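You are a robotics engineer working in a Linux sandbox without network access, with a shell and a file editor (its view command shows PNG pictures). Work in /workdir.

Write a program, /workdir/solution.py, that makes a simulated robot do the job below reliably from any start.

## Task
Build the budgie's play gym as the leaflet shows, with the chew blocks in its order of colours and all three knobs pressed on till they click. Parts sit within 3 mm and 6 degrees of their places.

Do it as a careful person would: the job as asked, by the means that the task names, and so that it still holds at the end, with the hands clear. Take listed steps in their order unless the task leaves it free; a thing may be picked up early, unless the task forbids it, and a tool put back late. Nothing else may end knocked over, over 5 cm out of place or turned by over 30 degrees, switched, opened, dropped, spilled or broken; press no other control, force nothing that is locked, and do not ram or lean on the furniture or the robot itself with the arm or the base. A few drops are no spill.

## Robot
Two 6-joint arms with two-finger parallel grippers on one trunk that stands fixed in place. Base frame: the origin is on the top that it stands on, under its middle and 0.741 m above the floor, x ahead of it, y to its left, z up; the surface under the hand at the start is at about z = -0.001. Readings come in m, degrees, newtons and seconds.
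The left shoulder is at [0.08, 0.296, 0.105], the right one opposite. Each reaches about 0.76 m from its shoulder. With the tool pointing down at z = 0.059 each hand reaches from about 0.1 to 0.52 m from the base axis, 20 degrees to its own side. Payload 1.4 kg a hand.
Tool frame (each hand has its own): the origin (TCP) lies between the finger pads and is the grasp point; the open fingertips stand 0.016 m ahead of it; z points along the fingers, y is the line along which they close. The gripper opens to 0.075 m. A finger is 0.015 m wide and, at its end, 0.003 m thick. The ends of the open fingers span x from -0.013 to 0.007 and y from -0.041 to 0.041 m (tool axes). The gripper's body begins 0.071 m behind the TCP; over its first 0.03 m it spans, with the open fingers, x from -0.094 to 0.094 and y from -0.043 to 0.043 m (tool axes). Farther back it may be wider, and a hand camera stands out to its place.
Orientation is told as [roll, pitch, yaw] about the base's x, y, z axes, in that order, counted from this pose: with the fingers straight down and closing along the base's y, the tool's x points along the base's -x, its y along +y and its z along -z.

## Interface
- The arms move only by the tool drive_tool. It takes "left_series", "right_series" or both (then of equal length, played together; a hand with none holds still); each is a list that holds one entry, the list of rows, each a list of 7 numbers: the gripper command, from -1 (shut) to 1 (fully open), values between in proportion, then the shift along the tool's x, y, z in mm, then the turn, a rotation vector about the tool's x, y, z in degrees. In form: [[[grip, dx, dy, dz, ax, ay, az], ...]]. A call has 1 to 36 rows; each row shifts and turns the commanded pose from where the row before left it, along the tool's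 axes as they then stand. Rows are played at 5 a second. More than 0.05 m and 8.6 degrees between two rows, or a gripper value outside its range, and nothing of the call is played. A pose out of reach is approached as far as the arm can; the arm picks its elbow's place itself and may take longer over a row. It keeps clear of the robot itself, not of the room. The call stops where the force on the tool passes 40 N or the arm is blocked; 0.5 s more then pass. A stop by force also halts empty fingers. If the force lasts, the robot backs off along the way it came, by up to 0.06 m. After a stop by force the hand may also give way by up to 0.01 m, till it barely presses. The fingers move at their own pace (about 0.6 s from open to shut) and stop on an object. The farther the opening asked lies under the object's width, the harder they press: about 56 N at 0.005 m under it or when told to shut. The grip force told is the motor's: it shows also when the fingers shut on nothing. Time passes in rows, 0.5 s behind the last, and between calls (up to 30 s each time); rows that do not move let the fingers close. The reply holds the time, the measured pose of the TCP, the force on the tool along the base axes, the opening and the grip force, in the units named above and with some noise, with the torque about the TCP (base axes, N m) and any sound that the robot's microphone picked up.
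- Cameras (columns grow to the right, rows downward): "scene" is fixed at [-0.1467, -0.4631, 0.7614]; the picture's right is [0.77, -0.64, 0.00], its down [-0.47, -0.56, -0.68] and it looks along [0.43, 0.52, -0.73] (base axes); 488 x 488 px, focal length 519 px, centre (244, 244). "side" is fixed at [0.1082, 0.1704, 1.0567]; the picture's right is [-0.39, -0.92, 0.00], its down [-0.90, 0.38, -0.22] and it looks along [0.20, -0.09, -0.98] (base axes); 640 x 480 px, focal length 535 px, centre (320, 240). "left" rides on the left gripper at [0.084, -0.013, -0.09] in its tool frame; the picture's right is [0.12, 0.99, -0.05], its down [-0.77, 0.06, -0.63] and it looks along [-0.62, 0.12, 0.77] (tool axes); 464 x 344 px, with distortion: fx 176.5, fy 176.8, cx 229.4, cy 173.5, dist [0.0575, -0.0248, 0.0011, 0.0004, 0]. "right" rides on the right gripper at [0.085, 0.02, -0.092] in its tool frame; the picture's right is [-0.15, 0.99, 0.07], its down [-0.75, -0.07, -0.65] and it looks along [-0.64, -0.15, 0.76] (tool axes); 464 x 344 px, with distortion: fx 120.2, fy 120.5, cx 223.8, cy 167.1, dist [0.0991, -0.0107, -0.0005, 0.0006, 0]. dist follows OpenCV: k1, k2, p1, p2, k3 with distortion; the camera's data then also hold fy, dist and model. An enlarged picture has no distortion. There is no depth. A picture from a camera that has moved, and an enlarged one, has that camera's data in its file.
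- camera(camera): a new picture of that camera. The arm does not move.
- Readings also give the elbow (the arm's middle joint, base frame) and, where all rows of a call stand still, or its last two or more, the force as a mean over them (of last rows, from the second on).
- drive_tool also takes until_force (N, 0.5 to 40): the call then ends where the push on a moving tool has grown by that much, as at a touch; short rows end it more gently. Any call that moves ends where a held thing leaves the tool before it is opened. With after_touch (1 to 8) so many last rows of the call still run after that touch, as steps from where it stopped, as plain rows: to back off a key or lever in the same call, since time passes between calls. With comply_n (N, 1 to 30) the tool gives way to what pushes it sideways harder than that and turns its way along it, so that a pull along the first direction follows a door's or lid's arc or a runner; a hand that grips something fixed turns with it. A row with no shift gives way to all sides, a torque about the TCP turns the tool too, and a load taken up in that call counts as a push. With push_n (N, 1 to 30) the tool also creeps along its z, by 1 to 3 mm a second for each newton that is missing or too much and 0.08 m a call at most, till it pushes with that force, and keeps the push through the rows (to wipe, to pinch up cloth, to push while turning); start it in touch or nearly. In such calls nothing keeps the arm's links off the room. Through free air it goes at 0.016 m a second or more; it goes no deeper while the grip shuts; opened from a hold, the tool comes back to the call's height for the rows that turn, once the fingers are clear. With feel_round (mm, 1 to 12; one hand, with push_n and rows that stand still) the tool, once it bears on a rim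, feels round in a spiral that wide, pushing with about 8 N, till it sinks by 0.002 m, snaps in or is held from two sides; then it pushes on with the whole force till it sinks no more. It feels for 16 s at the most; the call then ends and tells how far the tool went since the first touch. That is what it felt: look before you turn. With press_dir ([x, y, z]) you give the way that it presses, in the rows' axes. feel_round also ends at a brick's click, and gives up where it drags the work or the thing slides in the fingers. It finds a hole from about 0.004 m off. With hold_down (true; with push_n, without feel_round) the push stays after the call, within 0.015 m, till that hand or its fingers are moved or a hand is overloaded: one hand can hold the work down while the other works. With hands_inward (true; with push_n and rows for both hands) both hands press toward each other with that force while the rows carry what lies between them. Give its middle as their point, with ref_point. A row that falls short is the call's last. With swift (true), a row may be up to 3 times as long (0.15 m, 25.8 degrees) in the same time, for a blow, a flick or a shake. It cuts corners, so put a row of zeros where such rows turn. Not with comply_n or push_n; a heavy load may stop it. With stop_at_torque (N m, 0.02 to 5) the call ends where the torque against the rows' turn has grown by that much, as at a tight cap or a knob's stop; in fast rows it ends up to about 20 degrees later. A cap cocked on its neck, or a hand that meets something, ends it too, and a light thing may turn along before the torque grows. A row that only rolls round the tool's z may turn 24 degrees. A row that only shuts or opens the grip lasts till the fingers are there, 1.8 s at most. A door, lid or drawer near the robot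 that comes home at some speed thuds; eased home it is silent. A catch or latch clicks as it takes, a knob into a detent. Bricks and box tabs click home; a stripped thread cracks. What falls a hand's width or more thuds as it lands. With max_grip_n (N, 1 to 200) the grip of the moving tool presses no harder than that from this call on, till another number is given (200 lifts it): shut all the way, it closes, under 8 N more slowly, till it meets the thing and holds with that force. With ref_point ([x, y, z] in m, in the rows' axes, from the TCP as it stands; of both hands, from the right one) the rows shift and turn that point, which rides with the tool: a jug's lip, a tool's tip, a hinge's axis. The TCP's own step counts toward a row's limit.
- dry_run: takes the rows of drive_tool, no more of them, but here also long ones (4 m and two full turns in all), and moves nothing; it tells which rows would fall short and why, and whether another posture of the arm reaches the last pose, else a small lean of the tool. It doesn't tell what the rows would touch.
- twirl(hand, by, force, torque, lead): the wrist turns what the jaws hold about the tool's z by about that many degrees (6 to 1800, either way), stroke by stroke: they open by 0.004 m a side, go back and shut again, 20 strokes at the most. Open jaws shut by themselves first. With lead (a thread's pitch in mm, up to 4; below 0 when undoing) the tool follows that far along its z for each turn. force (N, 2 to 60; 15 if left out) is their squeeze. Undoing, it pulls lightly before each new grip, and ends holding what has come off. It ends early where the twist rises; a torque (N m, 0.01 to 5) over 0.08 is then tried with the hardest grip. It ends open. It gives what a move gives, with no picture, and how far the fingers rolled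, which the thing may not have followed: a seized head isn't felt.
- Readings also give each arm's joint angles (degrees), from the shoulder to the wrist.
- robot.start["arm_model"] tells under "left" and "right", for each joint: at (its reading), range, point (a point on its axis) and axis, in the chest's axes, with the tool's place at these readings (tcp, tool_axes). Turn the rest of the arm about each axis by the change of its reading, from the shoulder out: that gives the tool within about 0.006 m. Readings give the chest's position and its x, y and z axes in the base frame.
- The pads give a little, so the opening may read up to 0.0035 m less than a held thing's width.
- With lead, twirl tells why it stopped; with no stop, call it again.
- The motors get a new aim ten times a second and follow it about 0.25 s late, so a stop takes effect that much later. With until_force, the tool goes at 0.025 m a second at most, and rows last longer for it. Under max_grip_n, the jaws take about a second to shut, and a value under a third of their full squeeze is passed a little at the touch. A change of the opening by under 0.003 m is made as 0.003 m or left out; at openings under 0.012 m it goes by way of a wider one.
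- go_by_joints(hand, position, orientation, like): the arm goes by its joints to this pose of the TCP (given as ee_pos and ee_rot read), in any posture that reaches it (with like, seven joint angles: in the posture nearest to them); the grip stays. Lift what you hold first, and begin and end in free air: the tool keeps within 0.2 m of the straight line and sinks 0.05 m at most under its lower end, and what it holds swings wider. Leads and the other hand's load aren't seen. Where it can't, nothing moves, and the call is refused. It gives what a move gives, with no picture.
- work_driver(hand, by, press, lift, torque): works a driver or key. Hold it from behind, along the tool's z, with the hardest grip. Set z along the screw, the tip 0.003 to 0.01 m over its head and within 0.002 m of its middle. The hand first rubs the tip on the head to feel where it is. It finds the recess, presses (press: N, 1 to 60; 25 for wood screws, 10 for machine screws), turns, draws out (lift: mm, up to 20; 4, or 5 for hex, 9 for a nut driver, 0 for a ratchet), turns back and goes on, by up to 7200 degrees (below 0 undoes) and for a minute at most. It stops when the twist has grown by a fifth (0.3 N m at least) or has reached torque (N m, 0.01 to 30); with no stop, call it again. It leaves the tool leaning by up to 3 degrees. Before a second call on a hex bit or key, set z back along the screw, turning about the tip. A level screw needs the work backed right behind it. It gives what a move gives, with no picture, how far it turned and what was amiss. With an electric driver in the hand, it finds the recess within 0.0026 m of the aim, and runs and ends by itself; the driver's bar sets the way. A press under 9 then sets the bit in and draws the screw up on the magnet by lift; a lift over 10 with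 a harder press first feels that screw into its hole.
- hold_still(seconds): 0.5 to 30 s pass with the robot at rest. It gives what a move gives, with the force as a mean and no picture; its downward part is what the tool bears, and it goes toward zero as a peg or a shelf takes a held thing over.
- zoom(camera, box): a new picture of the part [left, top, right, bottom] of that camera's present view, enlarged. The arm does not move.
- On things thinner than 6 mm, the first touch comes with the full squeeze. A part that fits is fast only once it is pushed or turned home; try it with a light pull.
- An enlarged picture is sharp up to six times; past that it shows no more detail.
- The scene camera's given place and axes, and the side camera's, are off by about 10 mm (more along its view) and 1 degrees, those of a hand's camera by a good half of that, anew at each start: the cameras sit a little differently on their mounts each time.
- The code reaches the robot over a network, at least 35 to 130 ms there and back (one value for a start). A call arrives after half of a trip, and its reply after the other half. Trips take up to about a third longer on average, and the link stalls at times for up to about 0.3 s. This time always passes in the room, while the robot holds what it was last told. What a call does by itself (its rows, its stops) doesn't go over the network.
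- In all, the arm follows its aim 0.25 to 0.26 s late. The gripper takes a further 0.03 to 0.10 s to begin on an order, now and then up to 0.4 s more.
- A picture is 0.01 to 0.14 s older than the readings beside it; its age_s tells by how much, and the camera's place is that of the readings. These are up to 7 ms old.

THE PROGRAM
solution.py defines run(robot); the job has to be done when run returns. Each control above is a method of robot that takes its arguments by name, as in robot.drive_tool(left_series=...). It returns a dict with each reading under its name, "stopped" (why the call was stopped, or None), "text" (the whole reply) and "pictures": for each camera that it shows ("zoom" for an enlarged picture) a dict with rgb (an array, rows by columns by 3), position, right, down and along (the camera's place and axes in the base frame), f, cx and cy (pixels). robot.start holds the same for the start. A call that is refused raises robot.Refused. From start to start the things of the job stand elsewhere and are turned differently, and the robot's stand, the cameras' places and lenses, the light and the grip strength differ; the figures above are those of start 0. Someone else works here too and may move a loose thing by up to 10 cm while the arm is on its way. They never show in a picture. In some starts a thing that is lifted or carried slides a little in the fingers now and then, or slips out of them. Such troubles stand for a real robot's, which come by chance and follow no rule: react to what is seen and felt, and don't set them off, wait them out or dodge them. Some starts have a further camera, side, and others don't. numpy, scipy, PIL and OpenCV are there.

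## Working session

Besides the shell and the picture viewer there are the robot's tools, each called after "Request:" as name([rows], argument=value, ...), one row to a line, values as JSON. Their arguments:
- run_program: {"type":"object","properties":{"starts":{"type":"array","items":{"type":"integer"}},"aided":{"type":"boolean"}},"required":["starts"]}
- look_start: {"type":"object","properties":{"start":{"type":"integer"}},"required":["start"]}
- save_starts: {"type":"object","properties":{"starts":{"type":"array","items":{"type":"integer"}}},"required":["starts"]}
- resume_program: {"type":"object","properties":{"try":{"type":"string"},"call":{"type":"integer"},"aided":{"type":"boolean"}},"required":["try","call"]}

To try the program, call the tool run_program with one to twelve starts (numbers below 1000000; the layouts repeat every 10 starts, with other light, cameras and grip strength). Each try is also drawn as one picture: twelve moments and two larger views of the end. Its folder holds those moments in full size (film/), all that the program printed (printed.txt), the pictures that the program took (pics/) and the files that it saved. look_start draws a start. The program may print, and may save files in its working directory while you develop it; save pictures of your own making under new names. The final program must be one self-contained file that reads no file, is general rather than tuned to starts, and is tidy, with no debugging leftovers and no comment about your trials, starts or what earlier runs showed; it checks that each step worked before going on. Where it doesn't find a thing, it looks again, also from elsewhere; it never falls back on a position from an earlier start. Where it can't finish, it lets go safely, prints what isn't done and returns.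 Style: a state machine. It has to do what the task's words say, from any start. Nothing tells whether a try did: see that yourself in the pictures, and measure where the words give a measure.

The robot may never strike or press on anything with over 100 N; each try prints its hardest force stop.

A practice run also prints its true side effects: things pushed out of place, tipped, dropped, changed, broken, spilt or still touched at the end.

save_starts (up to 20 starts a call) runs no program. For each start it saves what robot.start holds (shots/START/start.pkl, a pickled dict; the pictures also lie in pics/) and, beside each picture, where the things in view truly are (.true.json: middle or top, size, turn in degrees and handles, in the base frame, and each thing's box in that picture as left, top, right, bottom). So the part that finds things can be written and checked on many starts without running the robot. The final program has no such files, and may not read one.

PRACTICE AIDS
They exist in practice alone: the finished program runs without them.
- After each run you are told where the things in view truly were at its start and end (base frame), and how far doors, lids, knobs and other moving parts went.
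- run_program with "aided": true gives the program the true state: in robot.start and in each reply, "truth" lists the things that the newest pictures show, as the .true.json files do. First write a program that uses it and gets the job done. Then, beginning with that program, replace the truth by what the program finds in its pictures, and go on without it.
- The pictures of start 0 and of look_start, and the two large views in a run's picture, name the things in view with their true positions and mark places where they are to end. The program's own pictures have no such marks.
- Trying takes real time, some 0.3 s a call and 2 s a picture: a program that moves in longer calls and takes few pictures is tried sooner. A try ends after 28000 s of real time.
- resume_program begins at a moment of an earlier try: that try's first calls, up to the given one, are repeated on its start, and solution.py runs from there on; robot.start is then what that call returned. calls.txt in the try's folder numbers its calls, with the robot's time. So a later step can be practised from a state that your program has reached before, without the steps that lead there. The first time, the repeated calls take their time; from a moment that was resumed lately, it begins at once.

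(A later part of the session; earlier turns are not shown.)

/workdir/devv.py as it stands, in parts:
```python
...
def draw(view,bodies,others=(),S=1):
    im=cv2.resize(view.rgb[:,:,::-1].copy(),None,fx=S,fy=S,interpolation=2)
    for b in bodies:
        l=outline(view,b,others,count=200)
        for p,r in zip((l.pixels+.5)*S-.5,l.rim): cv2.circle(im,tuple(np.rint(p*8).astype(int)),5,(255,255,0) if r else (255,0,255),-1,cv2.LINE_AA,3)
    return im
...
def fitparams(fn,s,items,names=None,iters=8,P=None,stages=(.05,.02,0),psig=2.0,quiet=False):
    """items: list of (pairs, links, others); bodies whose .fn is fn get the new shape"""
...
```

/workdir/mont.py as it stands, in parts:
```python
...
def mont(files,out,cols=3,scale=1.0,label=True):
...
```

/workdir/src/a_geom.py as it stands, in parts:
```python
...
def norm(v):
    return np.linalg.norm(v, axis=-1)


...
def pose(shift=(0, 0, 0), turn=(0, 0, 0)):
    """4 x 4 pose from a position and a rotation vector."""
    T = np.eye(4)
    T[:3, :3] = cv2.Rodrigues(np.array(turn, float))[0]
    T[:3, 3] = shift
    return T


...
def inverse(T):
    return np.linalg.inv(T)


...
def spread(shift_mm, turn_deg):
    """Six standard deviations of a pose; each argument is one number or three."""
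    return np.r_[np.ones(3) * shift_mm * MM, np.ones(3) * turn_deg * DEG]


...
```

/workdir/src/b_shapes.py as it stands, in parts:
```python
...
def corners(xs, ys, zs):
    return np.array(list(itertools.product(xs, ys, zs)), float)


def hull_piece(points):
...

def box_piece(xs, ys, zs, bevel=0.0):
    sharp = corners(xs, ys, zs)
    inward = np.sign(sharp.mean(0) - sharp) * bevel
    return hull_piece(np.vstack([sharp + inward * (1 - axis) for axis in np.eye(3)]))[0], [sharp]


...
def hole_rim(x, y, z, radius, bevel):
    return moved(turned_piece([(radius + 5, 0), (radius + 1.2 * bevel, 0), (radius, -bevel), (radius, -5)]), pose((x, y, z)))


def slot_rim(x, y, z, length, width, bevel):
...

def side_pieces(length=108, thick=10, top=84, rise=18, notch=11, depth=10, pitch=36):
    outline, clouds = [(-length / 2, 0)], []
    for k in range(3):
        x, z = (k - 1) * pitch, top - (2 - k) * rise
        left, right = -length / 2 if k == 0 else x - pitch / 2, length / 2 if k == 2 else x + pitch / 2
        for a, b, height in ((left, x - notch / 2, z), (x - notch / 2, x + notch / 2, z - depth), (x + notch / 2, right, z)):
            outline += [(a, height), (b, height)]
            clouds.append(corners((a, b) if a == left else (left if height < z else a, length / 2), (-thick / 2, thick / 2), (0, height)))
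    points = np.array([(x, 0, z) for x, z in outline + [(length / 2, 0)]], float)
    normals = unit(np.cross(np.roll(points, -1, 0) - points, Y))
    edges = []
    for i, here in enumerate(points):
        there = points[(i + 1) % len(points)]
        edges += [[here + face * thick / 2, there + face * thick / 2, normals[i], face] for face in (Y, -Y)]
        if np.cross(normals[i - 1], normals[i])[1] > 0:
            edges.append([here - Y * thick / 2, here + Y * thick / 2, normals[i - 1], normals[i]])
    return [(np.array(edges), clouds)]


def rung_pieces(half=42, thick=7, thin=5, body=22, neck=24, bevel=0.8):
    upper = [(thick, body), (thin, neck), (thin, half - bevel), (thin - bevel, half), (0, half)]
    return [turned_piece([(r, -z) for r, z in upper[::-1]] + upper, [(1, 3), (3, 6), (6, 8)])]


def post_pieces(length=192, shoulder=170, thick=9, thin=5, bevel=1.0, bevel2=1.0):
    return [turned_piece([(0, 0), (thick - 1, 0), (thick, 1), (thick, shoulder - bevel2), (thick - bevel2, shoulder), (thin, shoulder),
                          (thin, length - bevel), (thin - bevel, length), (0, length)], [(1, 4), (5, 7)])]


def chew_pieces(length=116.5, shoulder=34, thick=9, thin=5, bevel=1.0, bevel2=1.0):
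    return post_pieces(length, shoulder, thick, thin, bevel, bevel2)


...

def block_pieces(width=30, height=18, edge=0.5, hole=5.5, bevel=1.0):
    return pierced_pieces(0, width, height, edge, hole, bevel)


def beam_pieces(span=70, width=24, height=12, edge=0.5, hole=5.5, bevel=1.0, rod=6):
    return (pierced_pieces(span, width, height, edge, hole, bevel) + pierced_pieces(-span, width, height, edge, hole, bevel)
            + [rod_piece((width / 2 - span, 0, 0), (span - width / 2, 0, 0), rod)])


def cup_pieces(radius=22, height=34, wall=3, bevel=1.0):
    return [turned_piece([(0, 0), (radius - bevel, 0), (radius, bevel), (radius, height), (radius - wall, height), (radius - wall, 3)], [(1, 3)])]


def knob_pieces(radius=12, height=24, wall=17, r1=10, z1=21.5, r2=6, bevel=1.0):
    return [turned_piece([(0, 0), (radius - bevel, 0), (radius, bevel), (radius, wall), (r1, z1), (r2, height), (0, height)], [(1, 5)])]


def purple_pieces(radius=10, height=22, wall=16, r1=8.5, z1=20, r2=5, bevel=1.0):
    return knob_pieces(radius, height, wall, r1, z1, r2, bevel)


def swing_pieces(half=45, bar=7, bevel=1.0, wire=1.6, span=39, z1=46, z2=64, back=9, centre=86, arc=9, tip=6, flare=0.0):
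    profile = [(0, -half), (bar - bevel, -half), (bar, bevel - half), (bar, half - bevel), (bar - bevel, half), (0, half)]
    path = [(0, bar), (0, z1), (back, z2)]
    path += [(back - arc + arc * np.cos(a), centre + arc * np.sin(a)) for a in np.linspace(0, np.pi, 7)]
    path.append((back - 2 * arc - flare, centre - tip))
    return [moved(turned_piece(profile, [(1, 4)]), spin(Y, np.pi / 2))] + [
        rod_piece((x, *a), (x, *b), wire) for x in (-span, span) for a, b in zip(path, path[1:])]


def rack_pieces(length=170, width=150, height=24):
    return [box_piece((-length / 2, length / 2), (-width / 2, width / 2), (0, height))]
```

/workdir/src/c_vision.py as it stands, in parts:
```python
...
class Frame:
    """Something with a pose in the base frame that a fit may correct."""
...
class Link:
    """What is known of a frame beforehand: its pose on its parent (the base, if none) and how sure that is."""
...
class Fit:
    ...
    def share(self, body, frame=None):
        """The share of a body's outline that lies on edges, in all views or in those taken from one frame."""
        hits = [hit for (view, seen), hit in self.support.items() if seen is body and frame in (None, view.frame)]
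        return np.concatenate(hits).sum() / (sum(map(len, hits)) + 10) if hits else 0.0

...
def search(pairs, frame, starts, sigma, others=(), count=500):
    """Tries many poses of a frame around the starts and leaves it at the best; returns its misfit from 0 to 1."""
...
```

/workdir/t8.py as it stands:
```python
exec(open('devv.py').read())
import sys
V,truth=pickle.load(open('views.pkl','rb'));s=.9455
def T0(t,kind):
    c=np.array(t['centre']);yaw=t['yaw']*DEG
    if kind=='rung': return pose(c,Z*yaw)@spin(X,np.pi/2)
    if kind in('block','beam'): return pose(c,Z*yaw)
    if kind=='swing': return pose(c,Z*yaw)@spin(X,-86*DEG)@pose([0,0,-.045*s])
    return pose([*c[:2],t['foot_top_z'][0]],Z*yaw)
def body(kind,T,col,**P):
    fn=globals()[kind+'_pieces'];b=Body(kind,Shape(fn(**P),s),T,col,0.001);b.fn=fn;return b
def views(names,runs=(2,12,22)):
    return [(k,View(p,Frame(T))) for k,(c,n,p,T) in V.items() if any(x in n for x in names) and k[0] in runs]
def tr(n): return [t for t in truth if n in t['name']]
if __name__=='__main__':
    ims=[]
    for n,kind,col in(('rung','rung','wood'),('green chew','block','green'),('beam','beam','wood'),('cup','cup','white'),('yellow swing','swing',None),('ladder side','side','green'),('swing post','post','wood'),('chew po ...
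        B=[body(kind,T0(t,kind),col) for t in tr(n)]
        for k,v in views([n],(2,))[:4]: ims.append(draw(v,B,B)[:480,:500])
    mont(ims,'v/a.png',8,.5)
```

View /workdir/v/a.png

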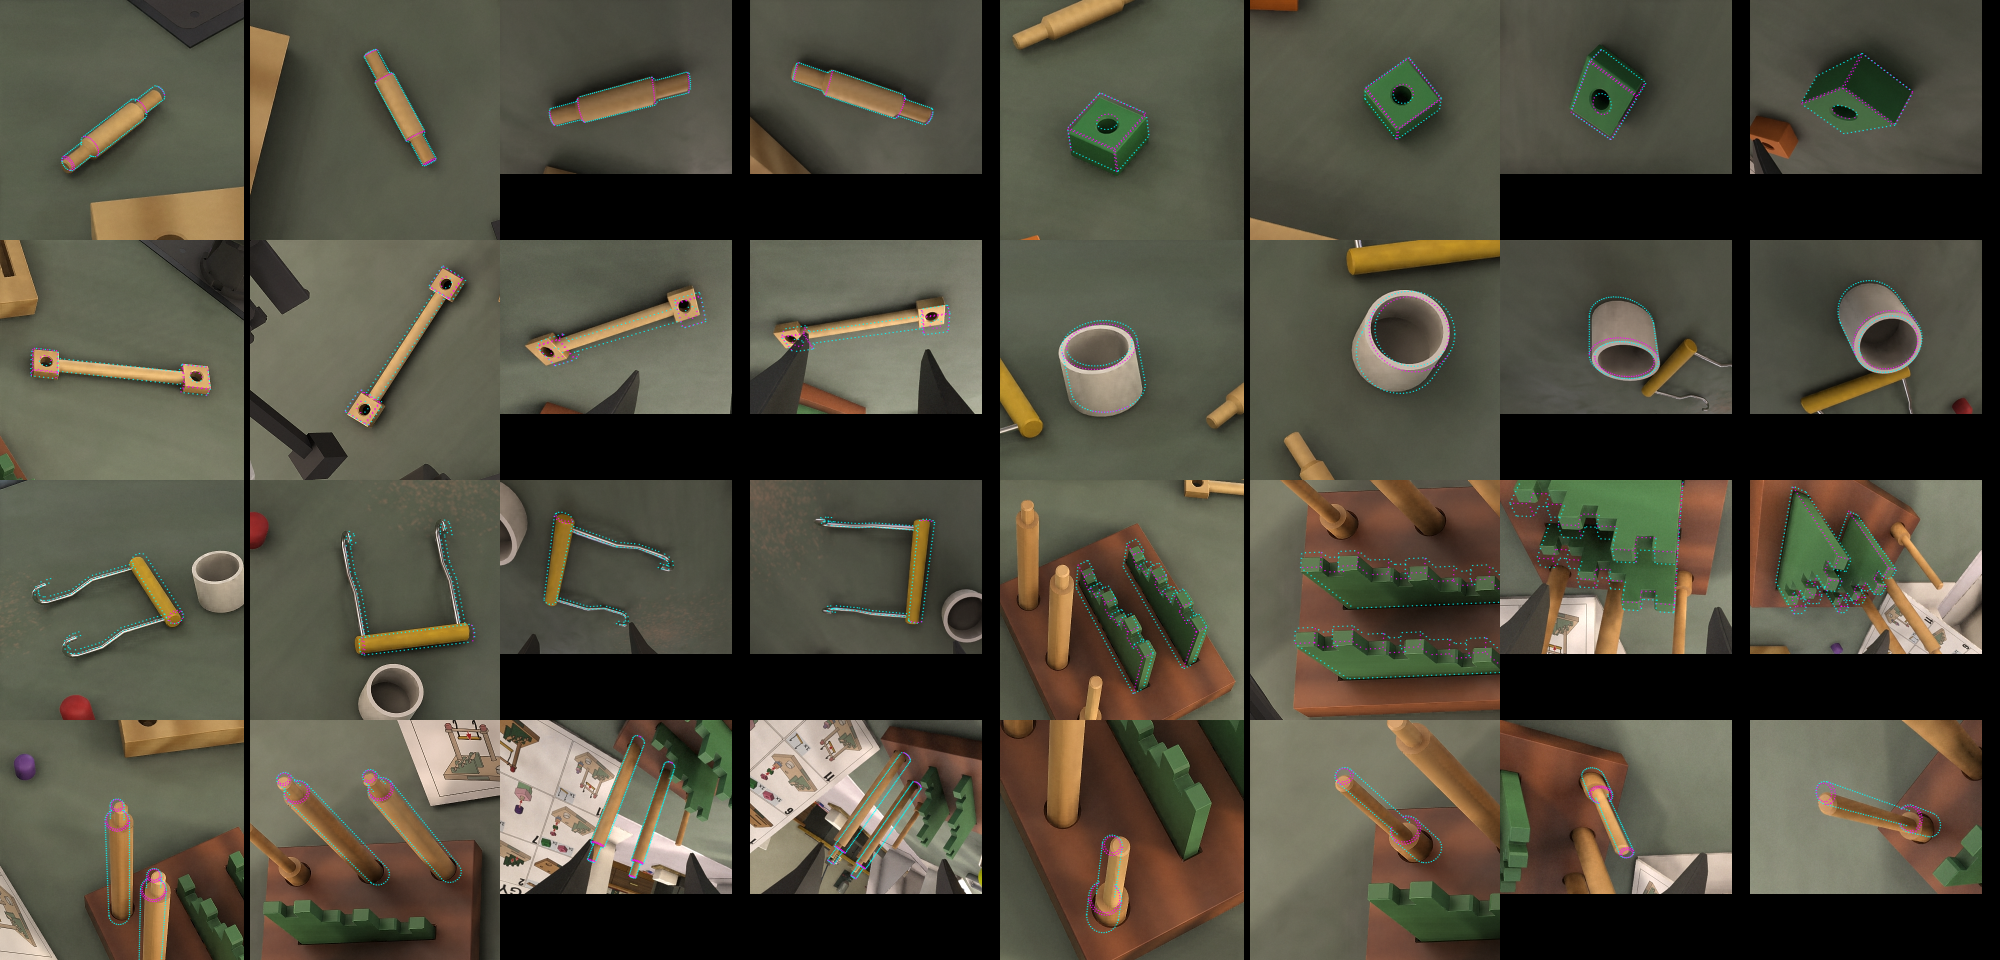

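```bash
cd /workdir && cat > t9.py <<'E'
__name__='x'
exec(open('t8.py').read())
ims=[]
def prep(names,B,others=(),runs=(2,12,22),thr=.55):
    items=[]
    for k,v in views(names,runs):
        # frame at the body, so that the camera orbits it
        H=pose(B[0].middle);F=Frame(H);v.mount=inverse(H)@v.T;v.frame=F
        pairs=[(v,b) for b in B];O=[*B,*others]
        search(pairs,F,[H],spread([2.5,2.5,.5],[.2,.2,.7]),O)
        L=[Link(F,spread([5,5,1],[.3,.3,1]),mean=H)]
        f=Fit(pairs,L,O,stages=(.2,.1,.05,0))
        if f.share(B[0])>thr: items.append((pairs,L,O))
    return items
def show(items,n=8):
    for pairs,L,O in items[:n]: ims.append(draw(pairs[0][0],[b for v,b in pairs],O)[:480,:500])
which=sys.argv[1]
if which=='a':
    for n,kind,col,fixed in(('rung','rung','wood',()),('green chew','block','green',()),('beam','beam','wood',('span',)),('cup','cup','white',())):
        B=[body(kind,T0(t,kind),col) for t in tr(n)][:1 if kind!='rung' else 3]
        if kind=='rung': B=[min(B,key=lambda b:norm(b.middle-[.188,-.157,0]))]
        it=prep([n],B);fitparams(B[0].fn,s,it,[k for k in inspect.signature(B[0].fn).parameters if k not in fixed]);show(it,4)
    for n,kind,col,p in(('red knob','knob','red',(.205,-.305)),('purple','purple','purple',(.465,.08))):
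        b=body(kind,pose([*p,-.001]),col);vs=views([n],(2,))
        search([(v,b) for k,v in vs],b,[b.T],spread([10,10,.1],.01))
        it=prep([n],[b],thr=.1);fitparams(b.fn,s,it,iters=14,stages=(.2,.1,0));show(it,4)
    mont(ims,'v/a.png',6,.66)
E
python t9.py a
```

```text
rung_pieces share 0.86 min 0.80 n 9 half=41.92(0.07), thick=7.02(0.02), thin=4.50(0.02), body=21.45(0.07), neck=24.02(0.15), bevel=0.82(0.08)
block_pieces share 0.90 min 0.78 n 9 width=29.62(0.05), height=17.22(0.10), edge=0.15(0.03), hole=5.43(0.04), bevel=0.56(0.10)
beam_pieces share 0.86 min 0.74 n 16 width=23.57(0.05), height=11.63(0.10), edge=0.15(0.04), hole=5.37(0.04), bevel=0.84(0.10), rod=5.97(0.02)
cup_pieces share 0.92 min 0.65 n 9 radius=21.99(0.02), height=34.03(0.14), wall=3.29(0.03), bevel=1.30(0.16)
knob_pieces share 0.92 min 0.71 n 9 radius=11.98(0.03), height=24.00(2.00), wall=18.38(0.24), r1=9.67(0.25), z1=22.31(0.35), r2=6.00(2.00), bevel=0.39(0.21)
purple_pieces share 0.72 min 0.22 n 9 radius=9.98(0.04), height=20.13(2.00), wall=15.95(0.26), r1=8.05(0.30), z1=18.97(0.28), r2=5.07(2.00), bevel=0.15(0.19)
```

View /workdir/v/a.png

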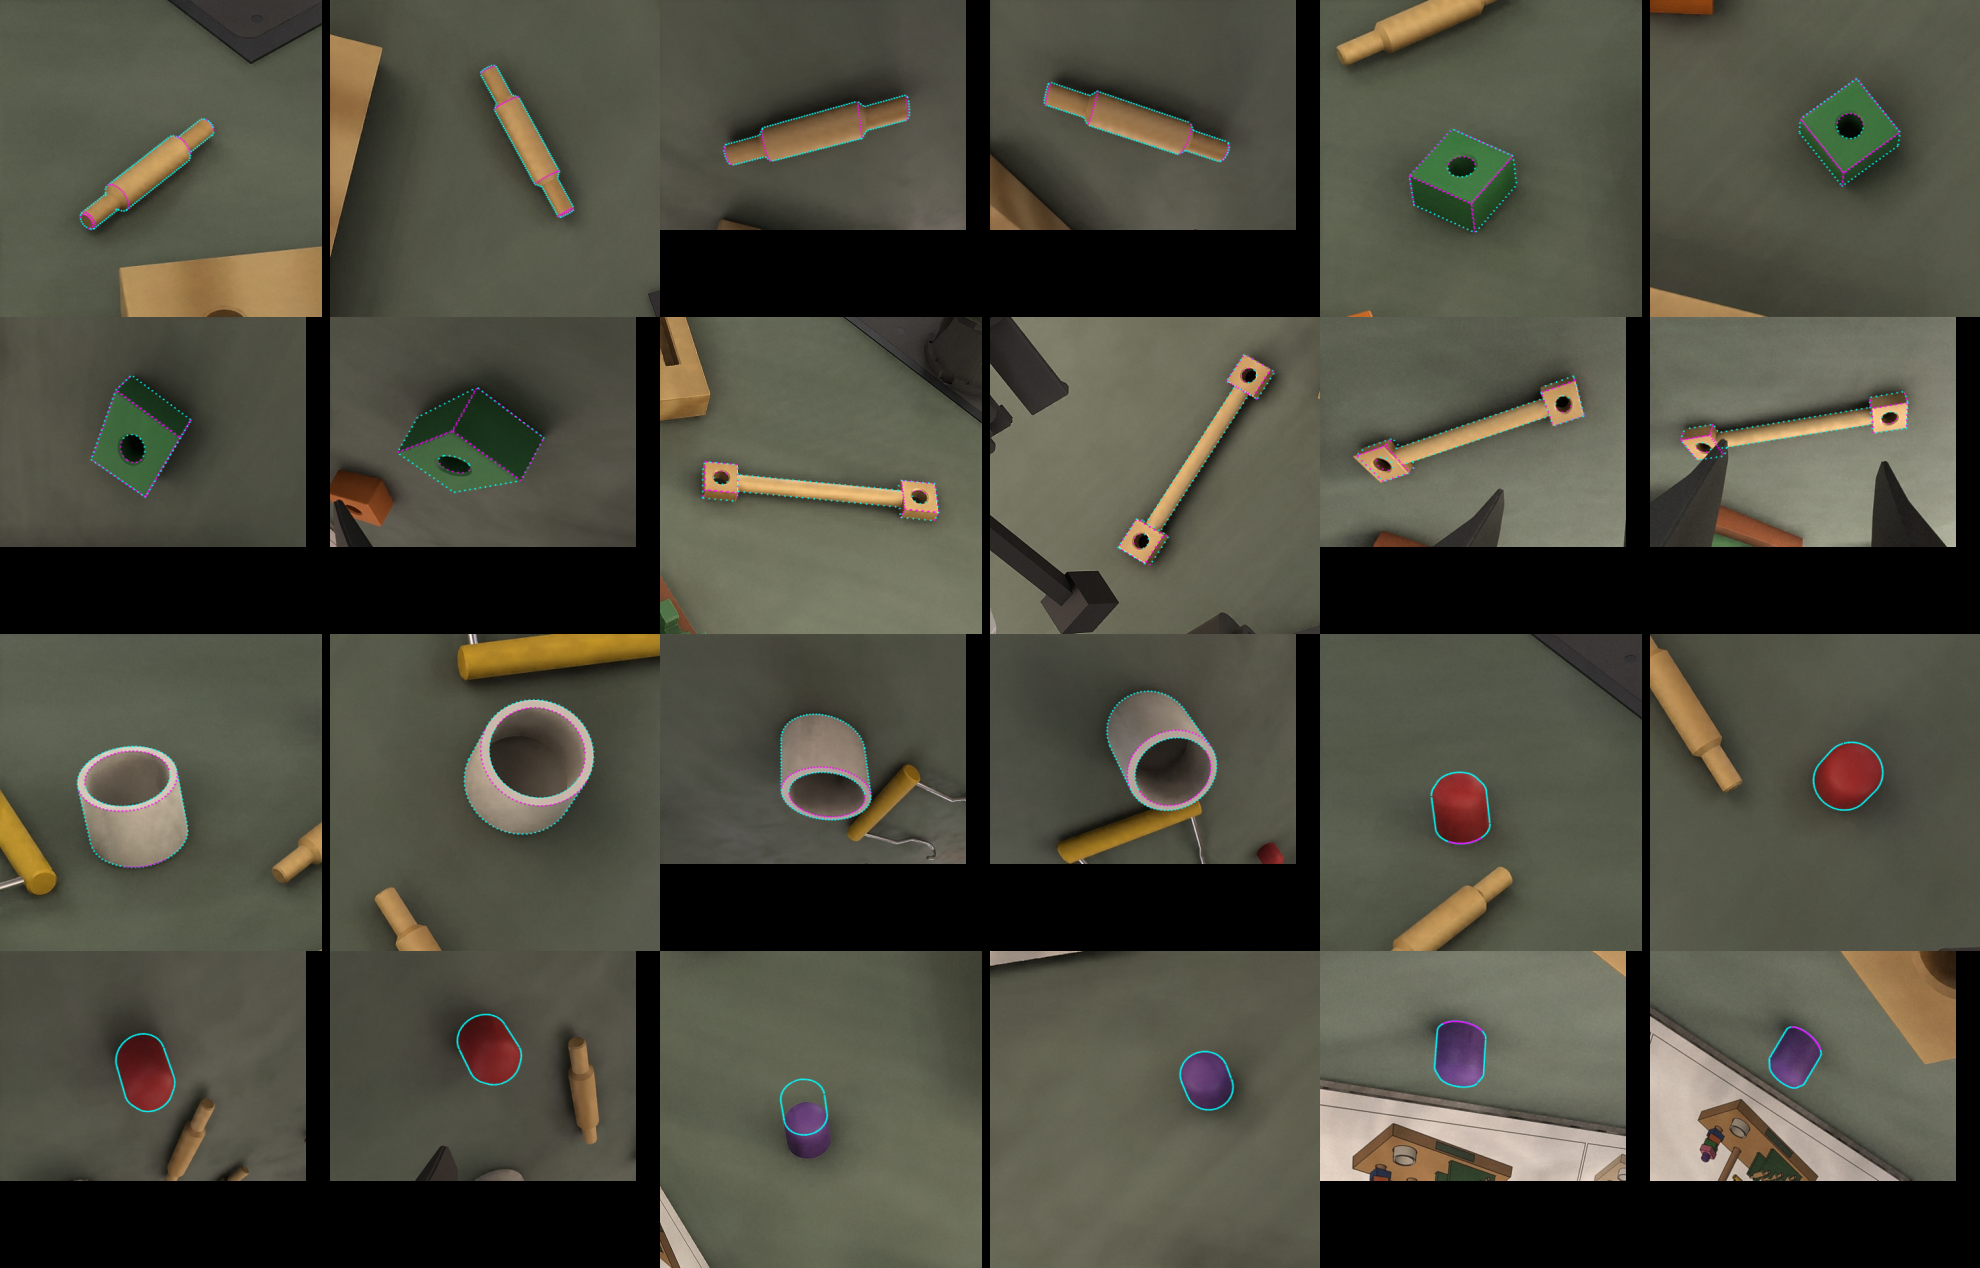

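```bash
cd /workdir && python - <<'E'
s=open('src/b_shapes.py').read()
s=s.replace('''def box_piece(xs, ys, zs, bevel=0.0):
    sharp = corners(xs, ys, zs)
    inward = np.sign(sharp.mean(0) - sharp) * bevel
    return hull_piece(np.vstack([sharp + inward * (1 - axis) for axis in np.eye(3)]))[0], [sharp]
''','''def box_piece(xs, ys, zs, rounding=0.0):
    sharp = corners(xs, ys, zs)
    return hull_piece(sharp + np.sign(sharp.mean(0) - sharp) * rounding)[0], [sharp]
''')
s=s.replace("half=42, thick=7, thin=5, body=22, neck=24, bevel=0.8","half=42, thick=7, thin=4.5, body=21.5, neck=24, bevel=0.9")
s=s.replace("width=30, height=18, edge=0.5, hole=5.5, bevel=1.0","width=30, height=18, edge=0.3, hole=5.4, bevel=0.7")
s=s.replace("span=70, width=24, height=12, edge=0.5, hole=5.5, bevel=1.0, rod=6","span=70, width=24, height=12, edge=0.25, hole=5.4, bevel=0.8, rod=6")
s=s.replace("wall=3, bevel=1.0","wall=3.3, bevel=1.3")
s=s.replace("radius=12, height=24, wall=17, r1=10, z1=21.5, r2=6, bevel=1.0","radius=12, height=24, wall=18.4, r1=9.7, z1=22.3, r2=5, bevel=0.3")
s=s.replace("radius=10, height=22, wall=16, r1=8.5, z1=20, r2=5, bevel=1.0","radius=10, height=20.5, wall=16, r1=8.1, z1=19, r2=4, bevel=0.3")
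s=s[:s.index('def rack_pieces')]+'''def rack_pieces(x0=-85, x1=85, y0=-75, y1=75, height=28, hole=10.5, slot_l=112, slot_w=13, feet=0.5):
    return ([box_piece((x0, x1), (y0, y1), (feet, height))] + [hole_rim(x, -50, height, hole, 0.3) for x in (-60, 0, 60)]
            + [slot_rim(0, y, height, slot_l, slot_w, 0.3) for y in (0, 50)])
'''
open('src/b_shapes.py','w').write(s)
E
cat >> t9.py <<'E'
if which=='b':
    S=[body('side',T0(t,'side'),'green') for t in tr('ladder side')]
    Pp=[body('post',T0(t,'post'),'wood') for t in tr('swing post')];C=[body('chew',T0(t,'chew'),'wood') for t in tr('chew post')]
    mid=max(S,key=lambda b:b.T[0,3]).T.copy();mid[2,3]=-.001
    R=body('rack',mid,'rack');A=[R,*S,*Pp,*C]
    it=prep(['ladder side','post'],A,thr=.1)
    it=[(p,L+[Link(b,spread([1,1,.1],[.5,.5,.5]),mean=b.T.copy()) for b in A[1:]],O) for p,L,O in it]
    for _ in range(2):
        PR=fitparams(rack_pieces,s,it,iters=4,stages=(1,.3,0) if _==0 else (.1,.05,0),P=None if _==0 else PR)
        PS=fitparams(side_pieces,s,it,iters=3,stages=(.2,.1,0),P=None if _==0 else PS)
        PP=fitparams(post_pieces,s,it,iters=3,stages=(.2,.1,0),P=None if _==0 else PP)
        PC=fitparams(chew_pieces,s,it,iters=3,stages=(.2,.1,0),P=None if _==0 else PC)
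    for x in it[:16]: Fit(*x,stages=(.2,.1,0));show([x])
    mont(ims,'v/a.png',4,1)
if which=='c':
    B=[body('swing',T0(t,'swing'),None) for t in tr('yellow swing')]
    it=prep(['yellow swing'],B,thr=.1)
    fitparams(swing_pieces,s,it,iters=12,stages=(.2,.1,0));show(it,12)
    mont(ims,'v/b.png',4,1)
E
export OMP_NUM_THREADS=1 OPENBLAS_NUM_THREADS=1; (time python t9.py b) > o1 2>&1 & python t9.py c; wait; cat o1
```

```text
swing_pieces share 0.86 min 0.78 n 11 half=45.23(0.10), bar=6.99(0.02), bevel=1.15(0.11), wire=1.28(0.02), span=39.04(0.04), z1=43.12(0.38), z2=63.26(0.39), back=9.48(0.13), centre=85.87(0.22), arc=9.33(0.10), tip=5.69(1.93), flare=-0.24(0.71)
rack_pieces share 0.57 min 0.30 n 26 x0=-84.97(0.13), x1=84.58(0.10), y0=-77.22(0.14), y1=74.90(0.11), height=26.31(0.25), hole=9.62(0.10), slot_l=112.24(0.27), slot_w=13.60(0.21), feet=1.90(0.35)
side_pieces share 0.44 min 0.17 n 45 length=107.40(0.15), thick=9.79(0.05), top=84.79(0.27), rise=19.46(0.20), notch=10.38(0.11), depth=10.58(0.16), pitch=35.81(0.07)
post_pieces share 0.72 min 0.05 n 46 length=192.07(0.13), shoulder=170.65(0.17), thick=9.01(0.01), thin=5.02(0.03), bevel=1.19(0.06), bevel2=0.63(0.11)
chew_pieces share 0.66 min 0.25 n 24 length=116.41(0.14), shoulder=34.17(0.17), thick=9.04(0.03), thin=5.02(0.02), bevel=1.22(0.05), bevel2=0.63(0.08)
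rack_pieces share 0.65 min 0.36 n 26 x0=-84.93(0.11), x1=84.64(0.10), y0=-78.36(0.10), y1=74.98(0.08), height=25.22(0.23), hole=9.16(0.13), slot_l=111.85(0.21), slot_w=13.46(0.12), feet=1.32(0.31)
side_pieces share 0.54 min 0.20 n 45 length=107.38(0.13), thick=9.78(0.04), top=84.82(0.27), rise=21.68(0.17), notch=9.98(0.08), depth=10.83(0.15), pitch=35.79(0.06)
post_pieces share 0.77 min 0.07 n 47 length=192.38(0.11), shoulder=170.48(0.11), thick=9.01(0.01), thin=5.02(0.03), bevel=1.21(0.06), bevel2=0.15(0.04)
chew_pieces share 0.76 min 0.12 n 24 length=116.48(0.13), shoulder=34.11(0.13), thick=9.03(0.02), thin=5.02(0.02), bevel=1.23(0.05), bevel2=0.15(0.04)

real	1m4.608s
user	1m3.844s
sys	0m0.525s
```

View /workdir/v/a.png

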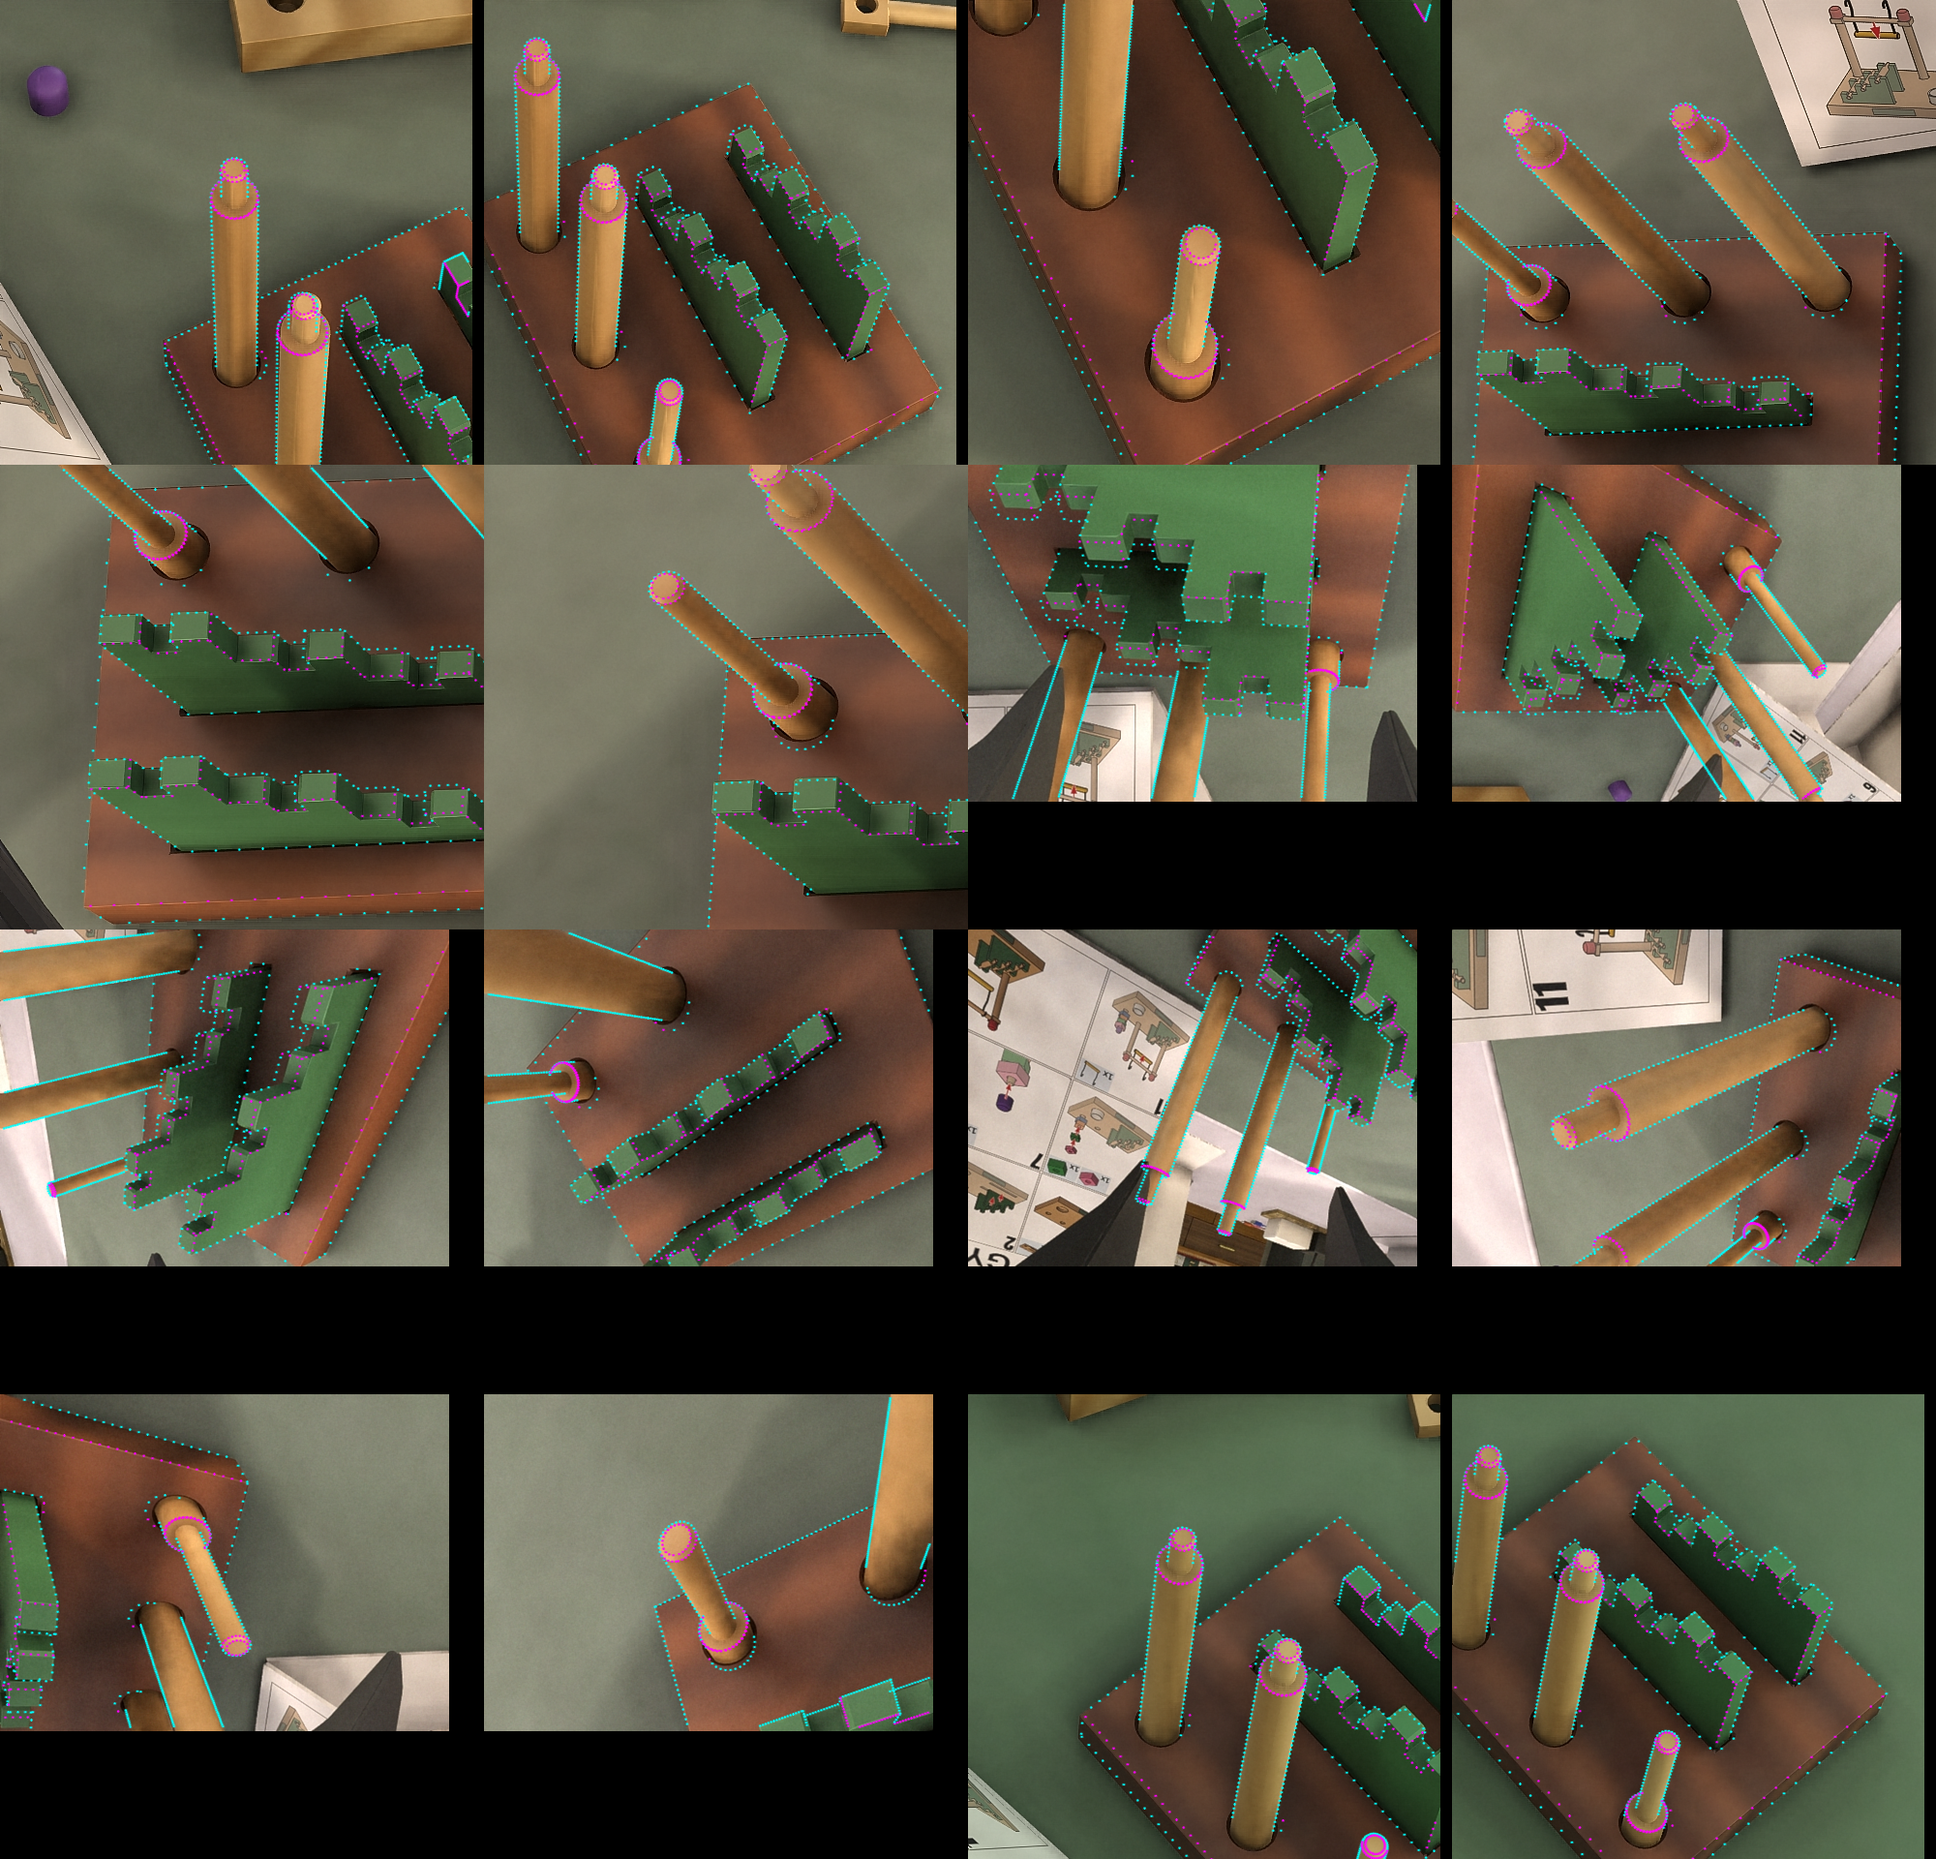

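View /workdir/v/b.png

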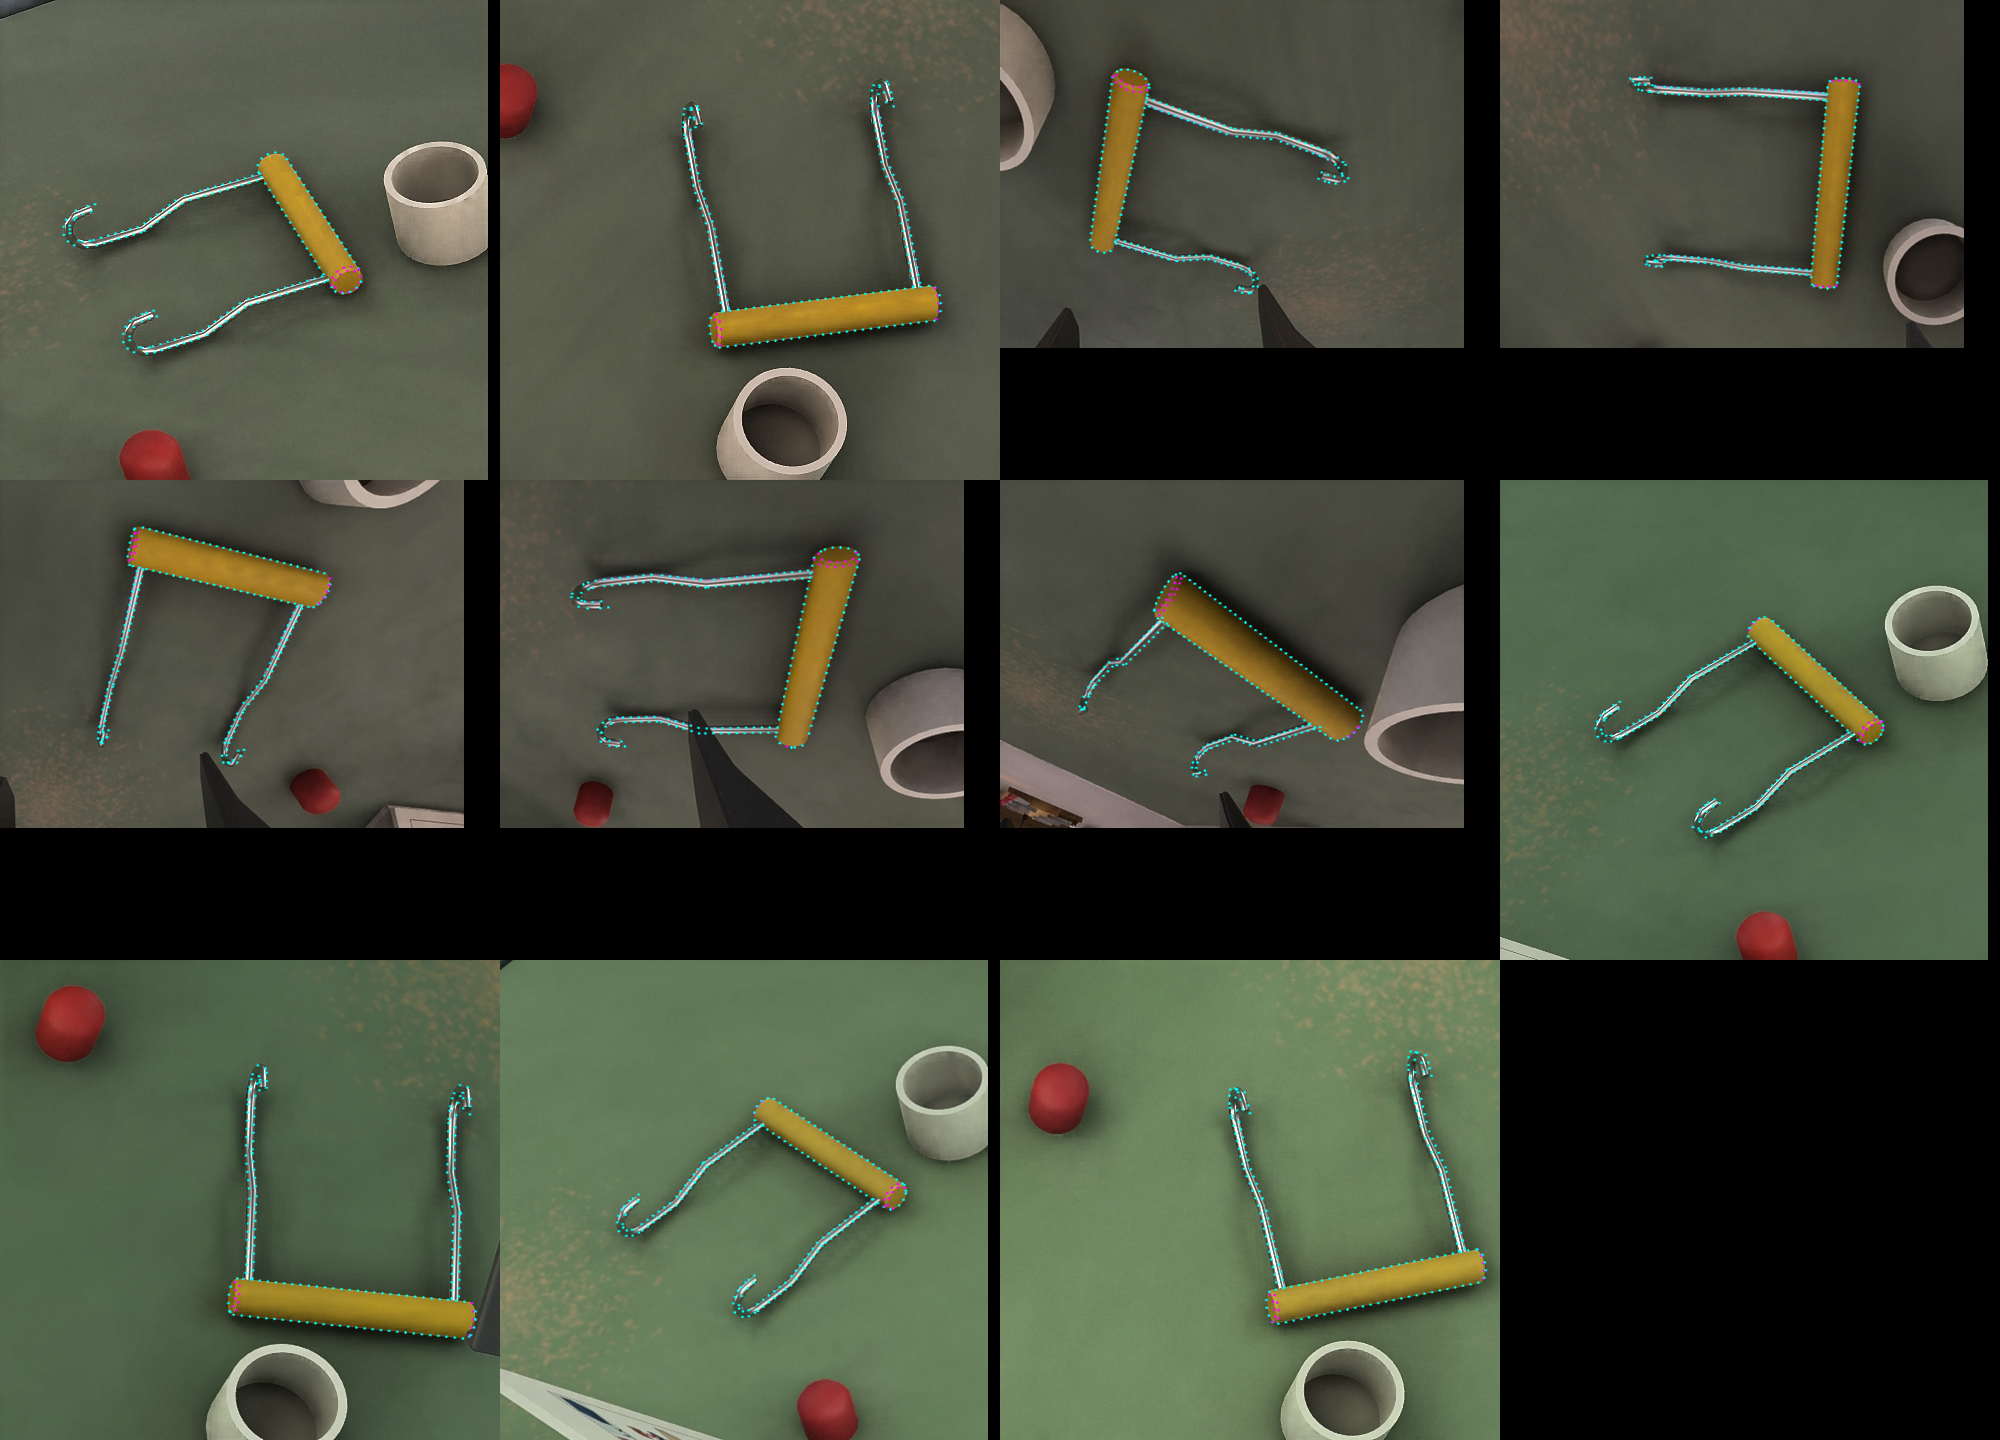

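```bash
cd /workdir && python - <<'E'
s=open('src/b_shapes.py').read()
s=s.replace("length=108, thick=10, top=84, rise=18, notch=11, depth=10, pitch=36","length=107.6, thick=9.8, top=84, rise=22, notch=10, depth=11, pitch=36")
s=s.replace("length=192, shoulder=170, thick=9, thin=5, bevel=1.0, bevel2=1.0","length=192, shoulder=170, thick=9, thin=5, bevel=1.2, bevel2=0.2")
s=s.replace("length=116.5, shoulder=34, thick=9, thin=5, bevel=1.0, bevel2=1.0","length=116.5, shoulder=34, thick=9, thin=5, bevel=1.2, bevel2=0.2")
s=s.replace("wire=1.6, span=39, z1=46, z2=64, back=9, centre=86, arc=9, tip=6","wire=1.4, span=39, z1=43, z2=63, back=9.4, centre=86, arc=9.4, tip=5")
s=s.replace("y0=-75, y1=75, height=28, hole=10.5, slot_l=112, slot_w=13, feet=0.5","y0=-79, y1=75, height=24, hole=10.5, slot_l=112, slot_w=13, feet=0.5, hy=-54, hx=60").replace("hole_rim(x, -50, height, hole, 0.3) for x in (-60, 0, 60)","hole_rim(x, hy, height, hole, 0.3) for x in (-hx, 0, hx)")
open('src/b_shapes.py','w').write(s)
s=open('t9.py').read()
s=s.replace("spread([1,1,.1],[.5,.5,.5])","spread([1.5,1.5,.3],[1.5,1,1])").replace("it[:16]","it[1:13:2]").replace("mont(ims,'v/a.png',4,1)","mont(ims,'v/a.png',3,1)")
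open('t9.py','w').write(s)
E
python t9.py b
```

```text
rack_pieces share 0.84 min 0.21 n 26 x0=-84.37(0.09), x1=84.56(0.08), y0=-79.59(0.09), y1=74.72(0.11), height=25.33(0.26), hole=10.83(0.03), slot_l=111.67(0.25), slot_w=13.32(0.15), feet=1.50(0.32), hy=-54.88(0.09), hx=59.81(0.07)
side_pieces share 0.70 min 0.11 n 45 length=107.41(0.13), thick=9.79(0.03), top=84.84(0.32), rise=23.66(0.11), notch=9.77(0.07), depth=10.95(0.11), pitch=35.87(0.06)
post_pieces share 0.71 min 0.07 n 47 length=192.15(0.12), shoulder=170.21(0.11), thick=9.01(0.01), thin=5.02(0.03), bevel=1.21(0.06), bevel2=0.15(0.04)
chew_pieces share 0.75 min 0.17 n 24 length=116.56(0.12), shoulder=34.17(0.13), thick=9.03(0.02), thin=5.02(0.02), bevel=1.22(0.05), bevel2=0.15(0.04)
rack_pieces share 0.86 min 0.37 n 26 x0=-84.38(0.09), x1=84.75(0.08), y0=-79.71(0.07), y1=74.75(0.07), height=24.78(0.24), hole=10.85(0.03), slot_l=111.92(0.19), slot_w=13.45(0.09), feet=0.82(0.31), hy=-54.92(0.06), hx=59.92(0.07)
side_pieces share 0.73 min 0.22 n 45 length=107.42(0.12), thick=9.79(0.03), top=84.92(0.32), rise=23.96(0.11), notch=9.69(0.07), depth=10.98(0.11), pitch=35.89(0.06)
post_pieces share 0.74 min 0.09 n 47 length=192.29(0.12), shoulder=170.30(0.11), thick=9.02(0.01), thin=5.02(0.03), bevel=1.21(0.06), bevel2=0.15(0.04)
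chew_pieces share 0.78 min 0.14 n 24 length=116.65(0.12), shoulder=34.25(0.13), thick=9.03(0.02), thin=5.02(0.02), bevel=1.22(0.05), bevel2=0.15(0.04)
```

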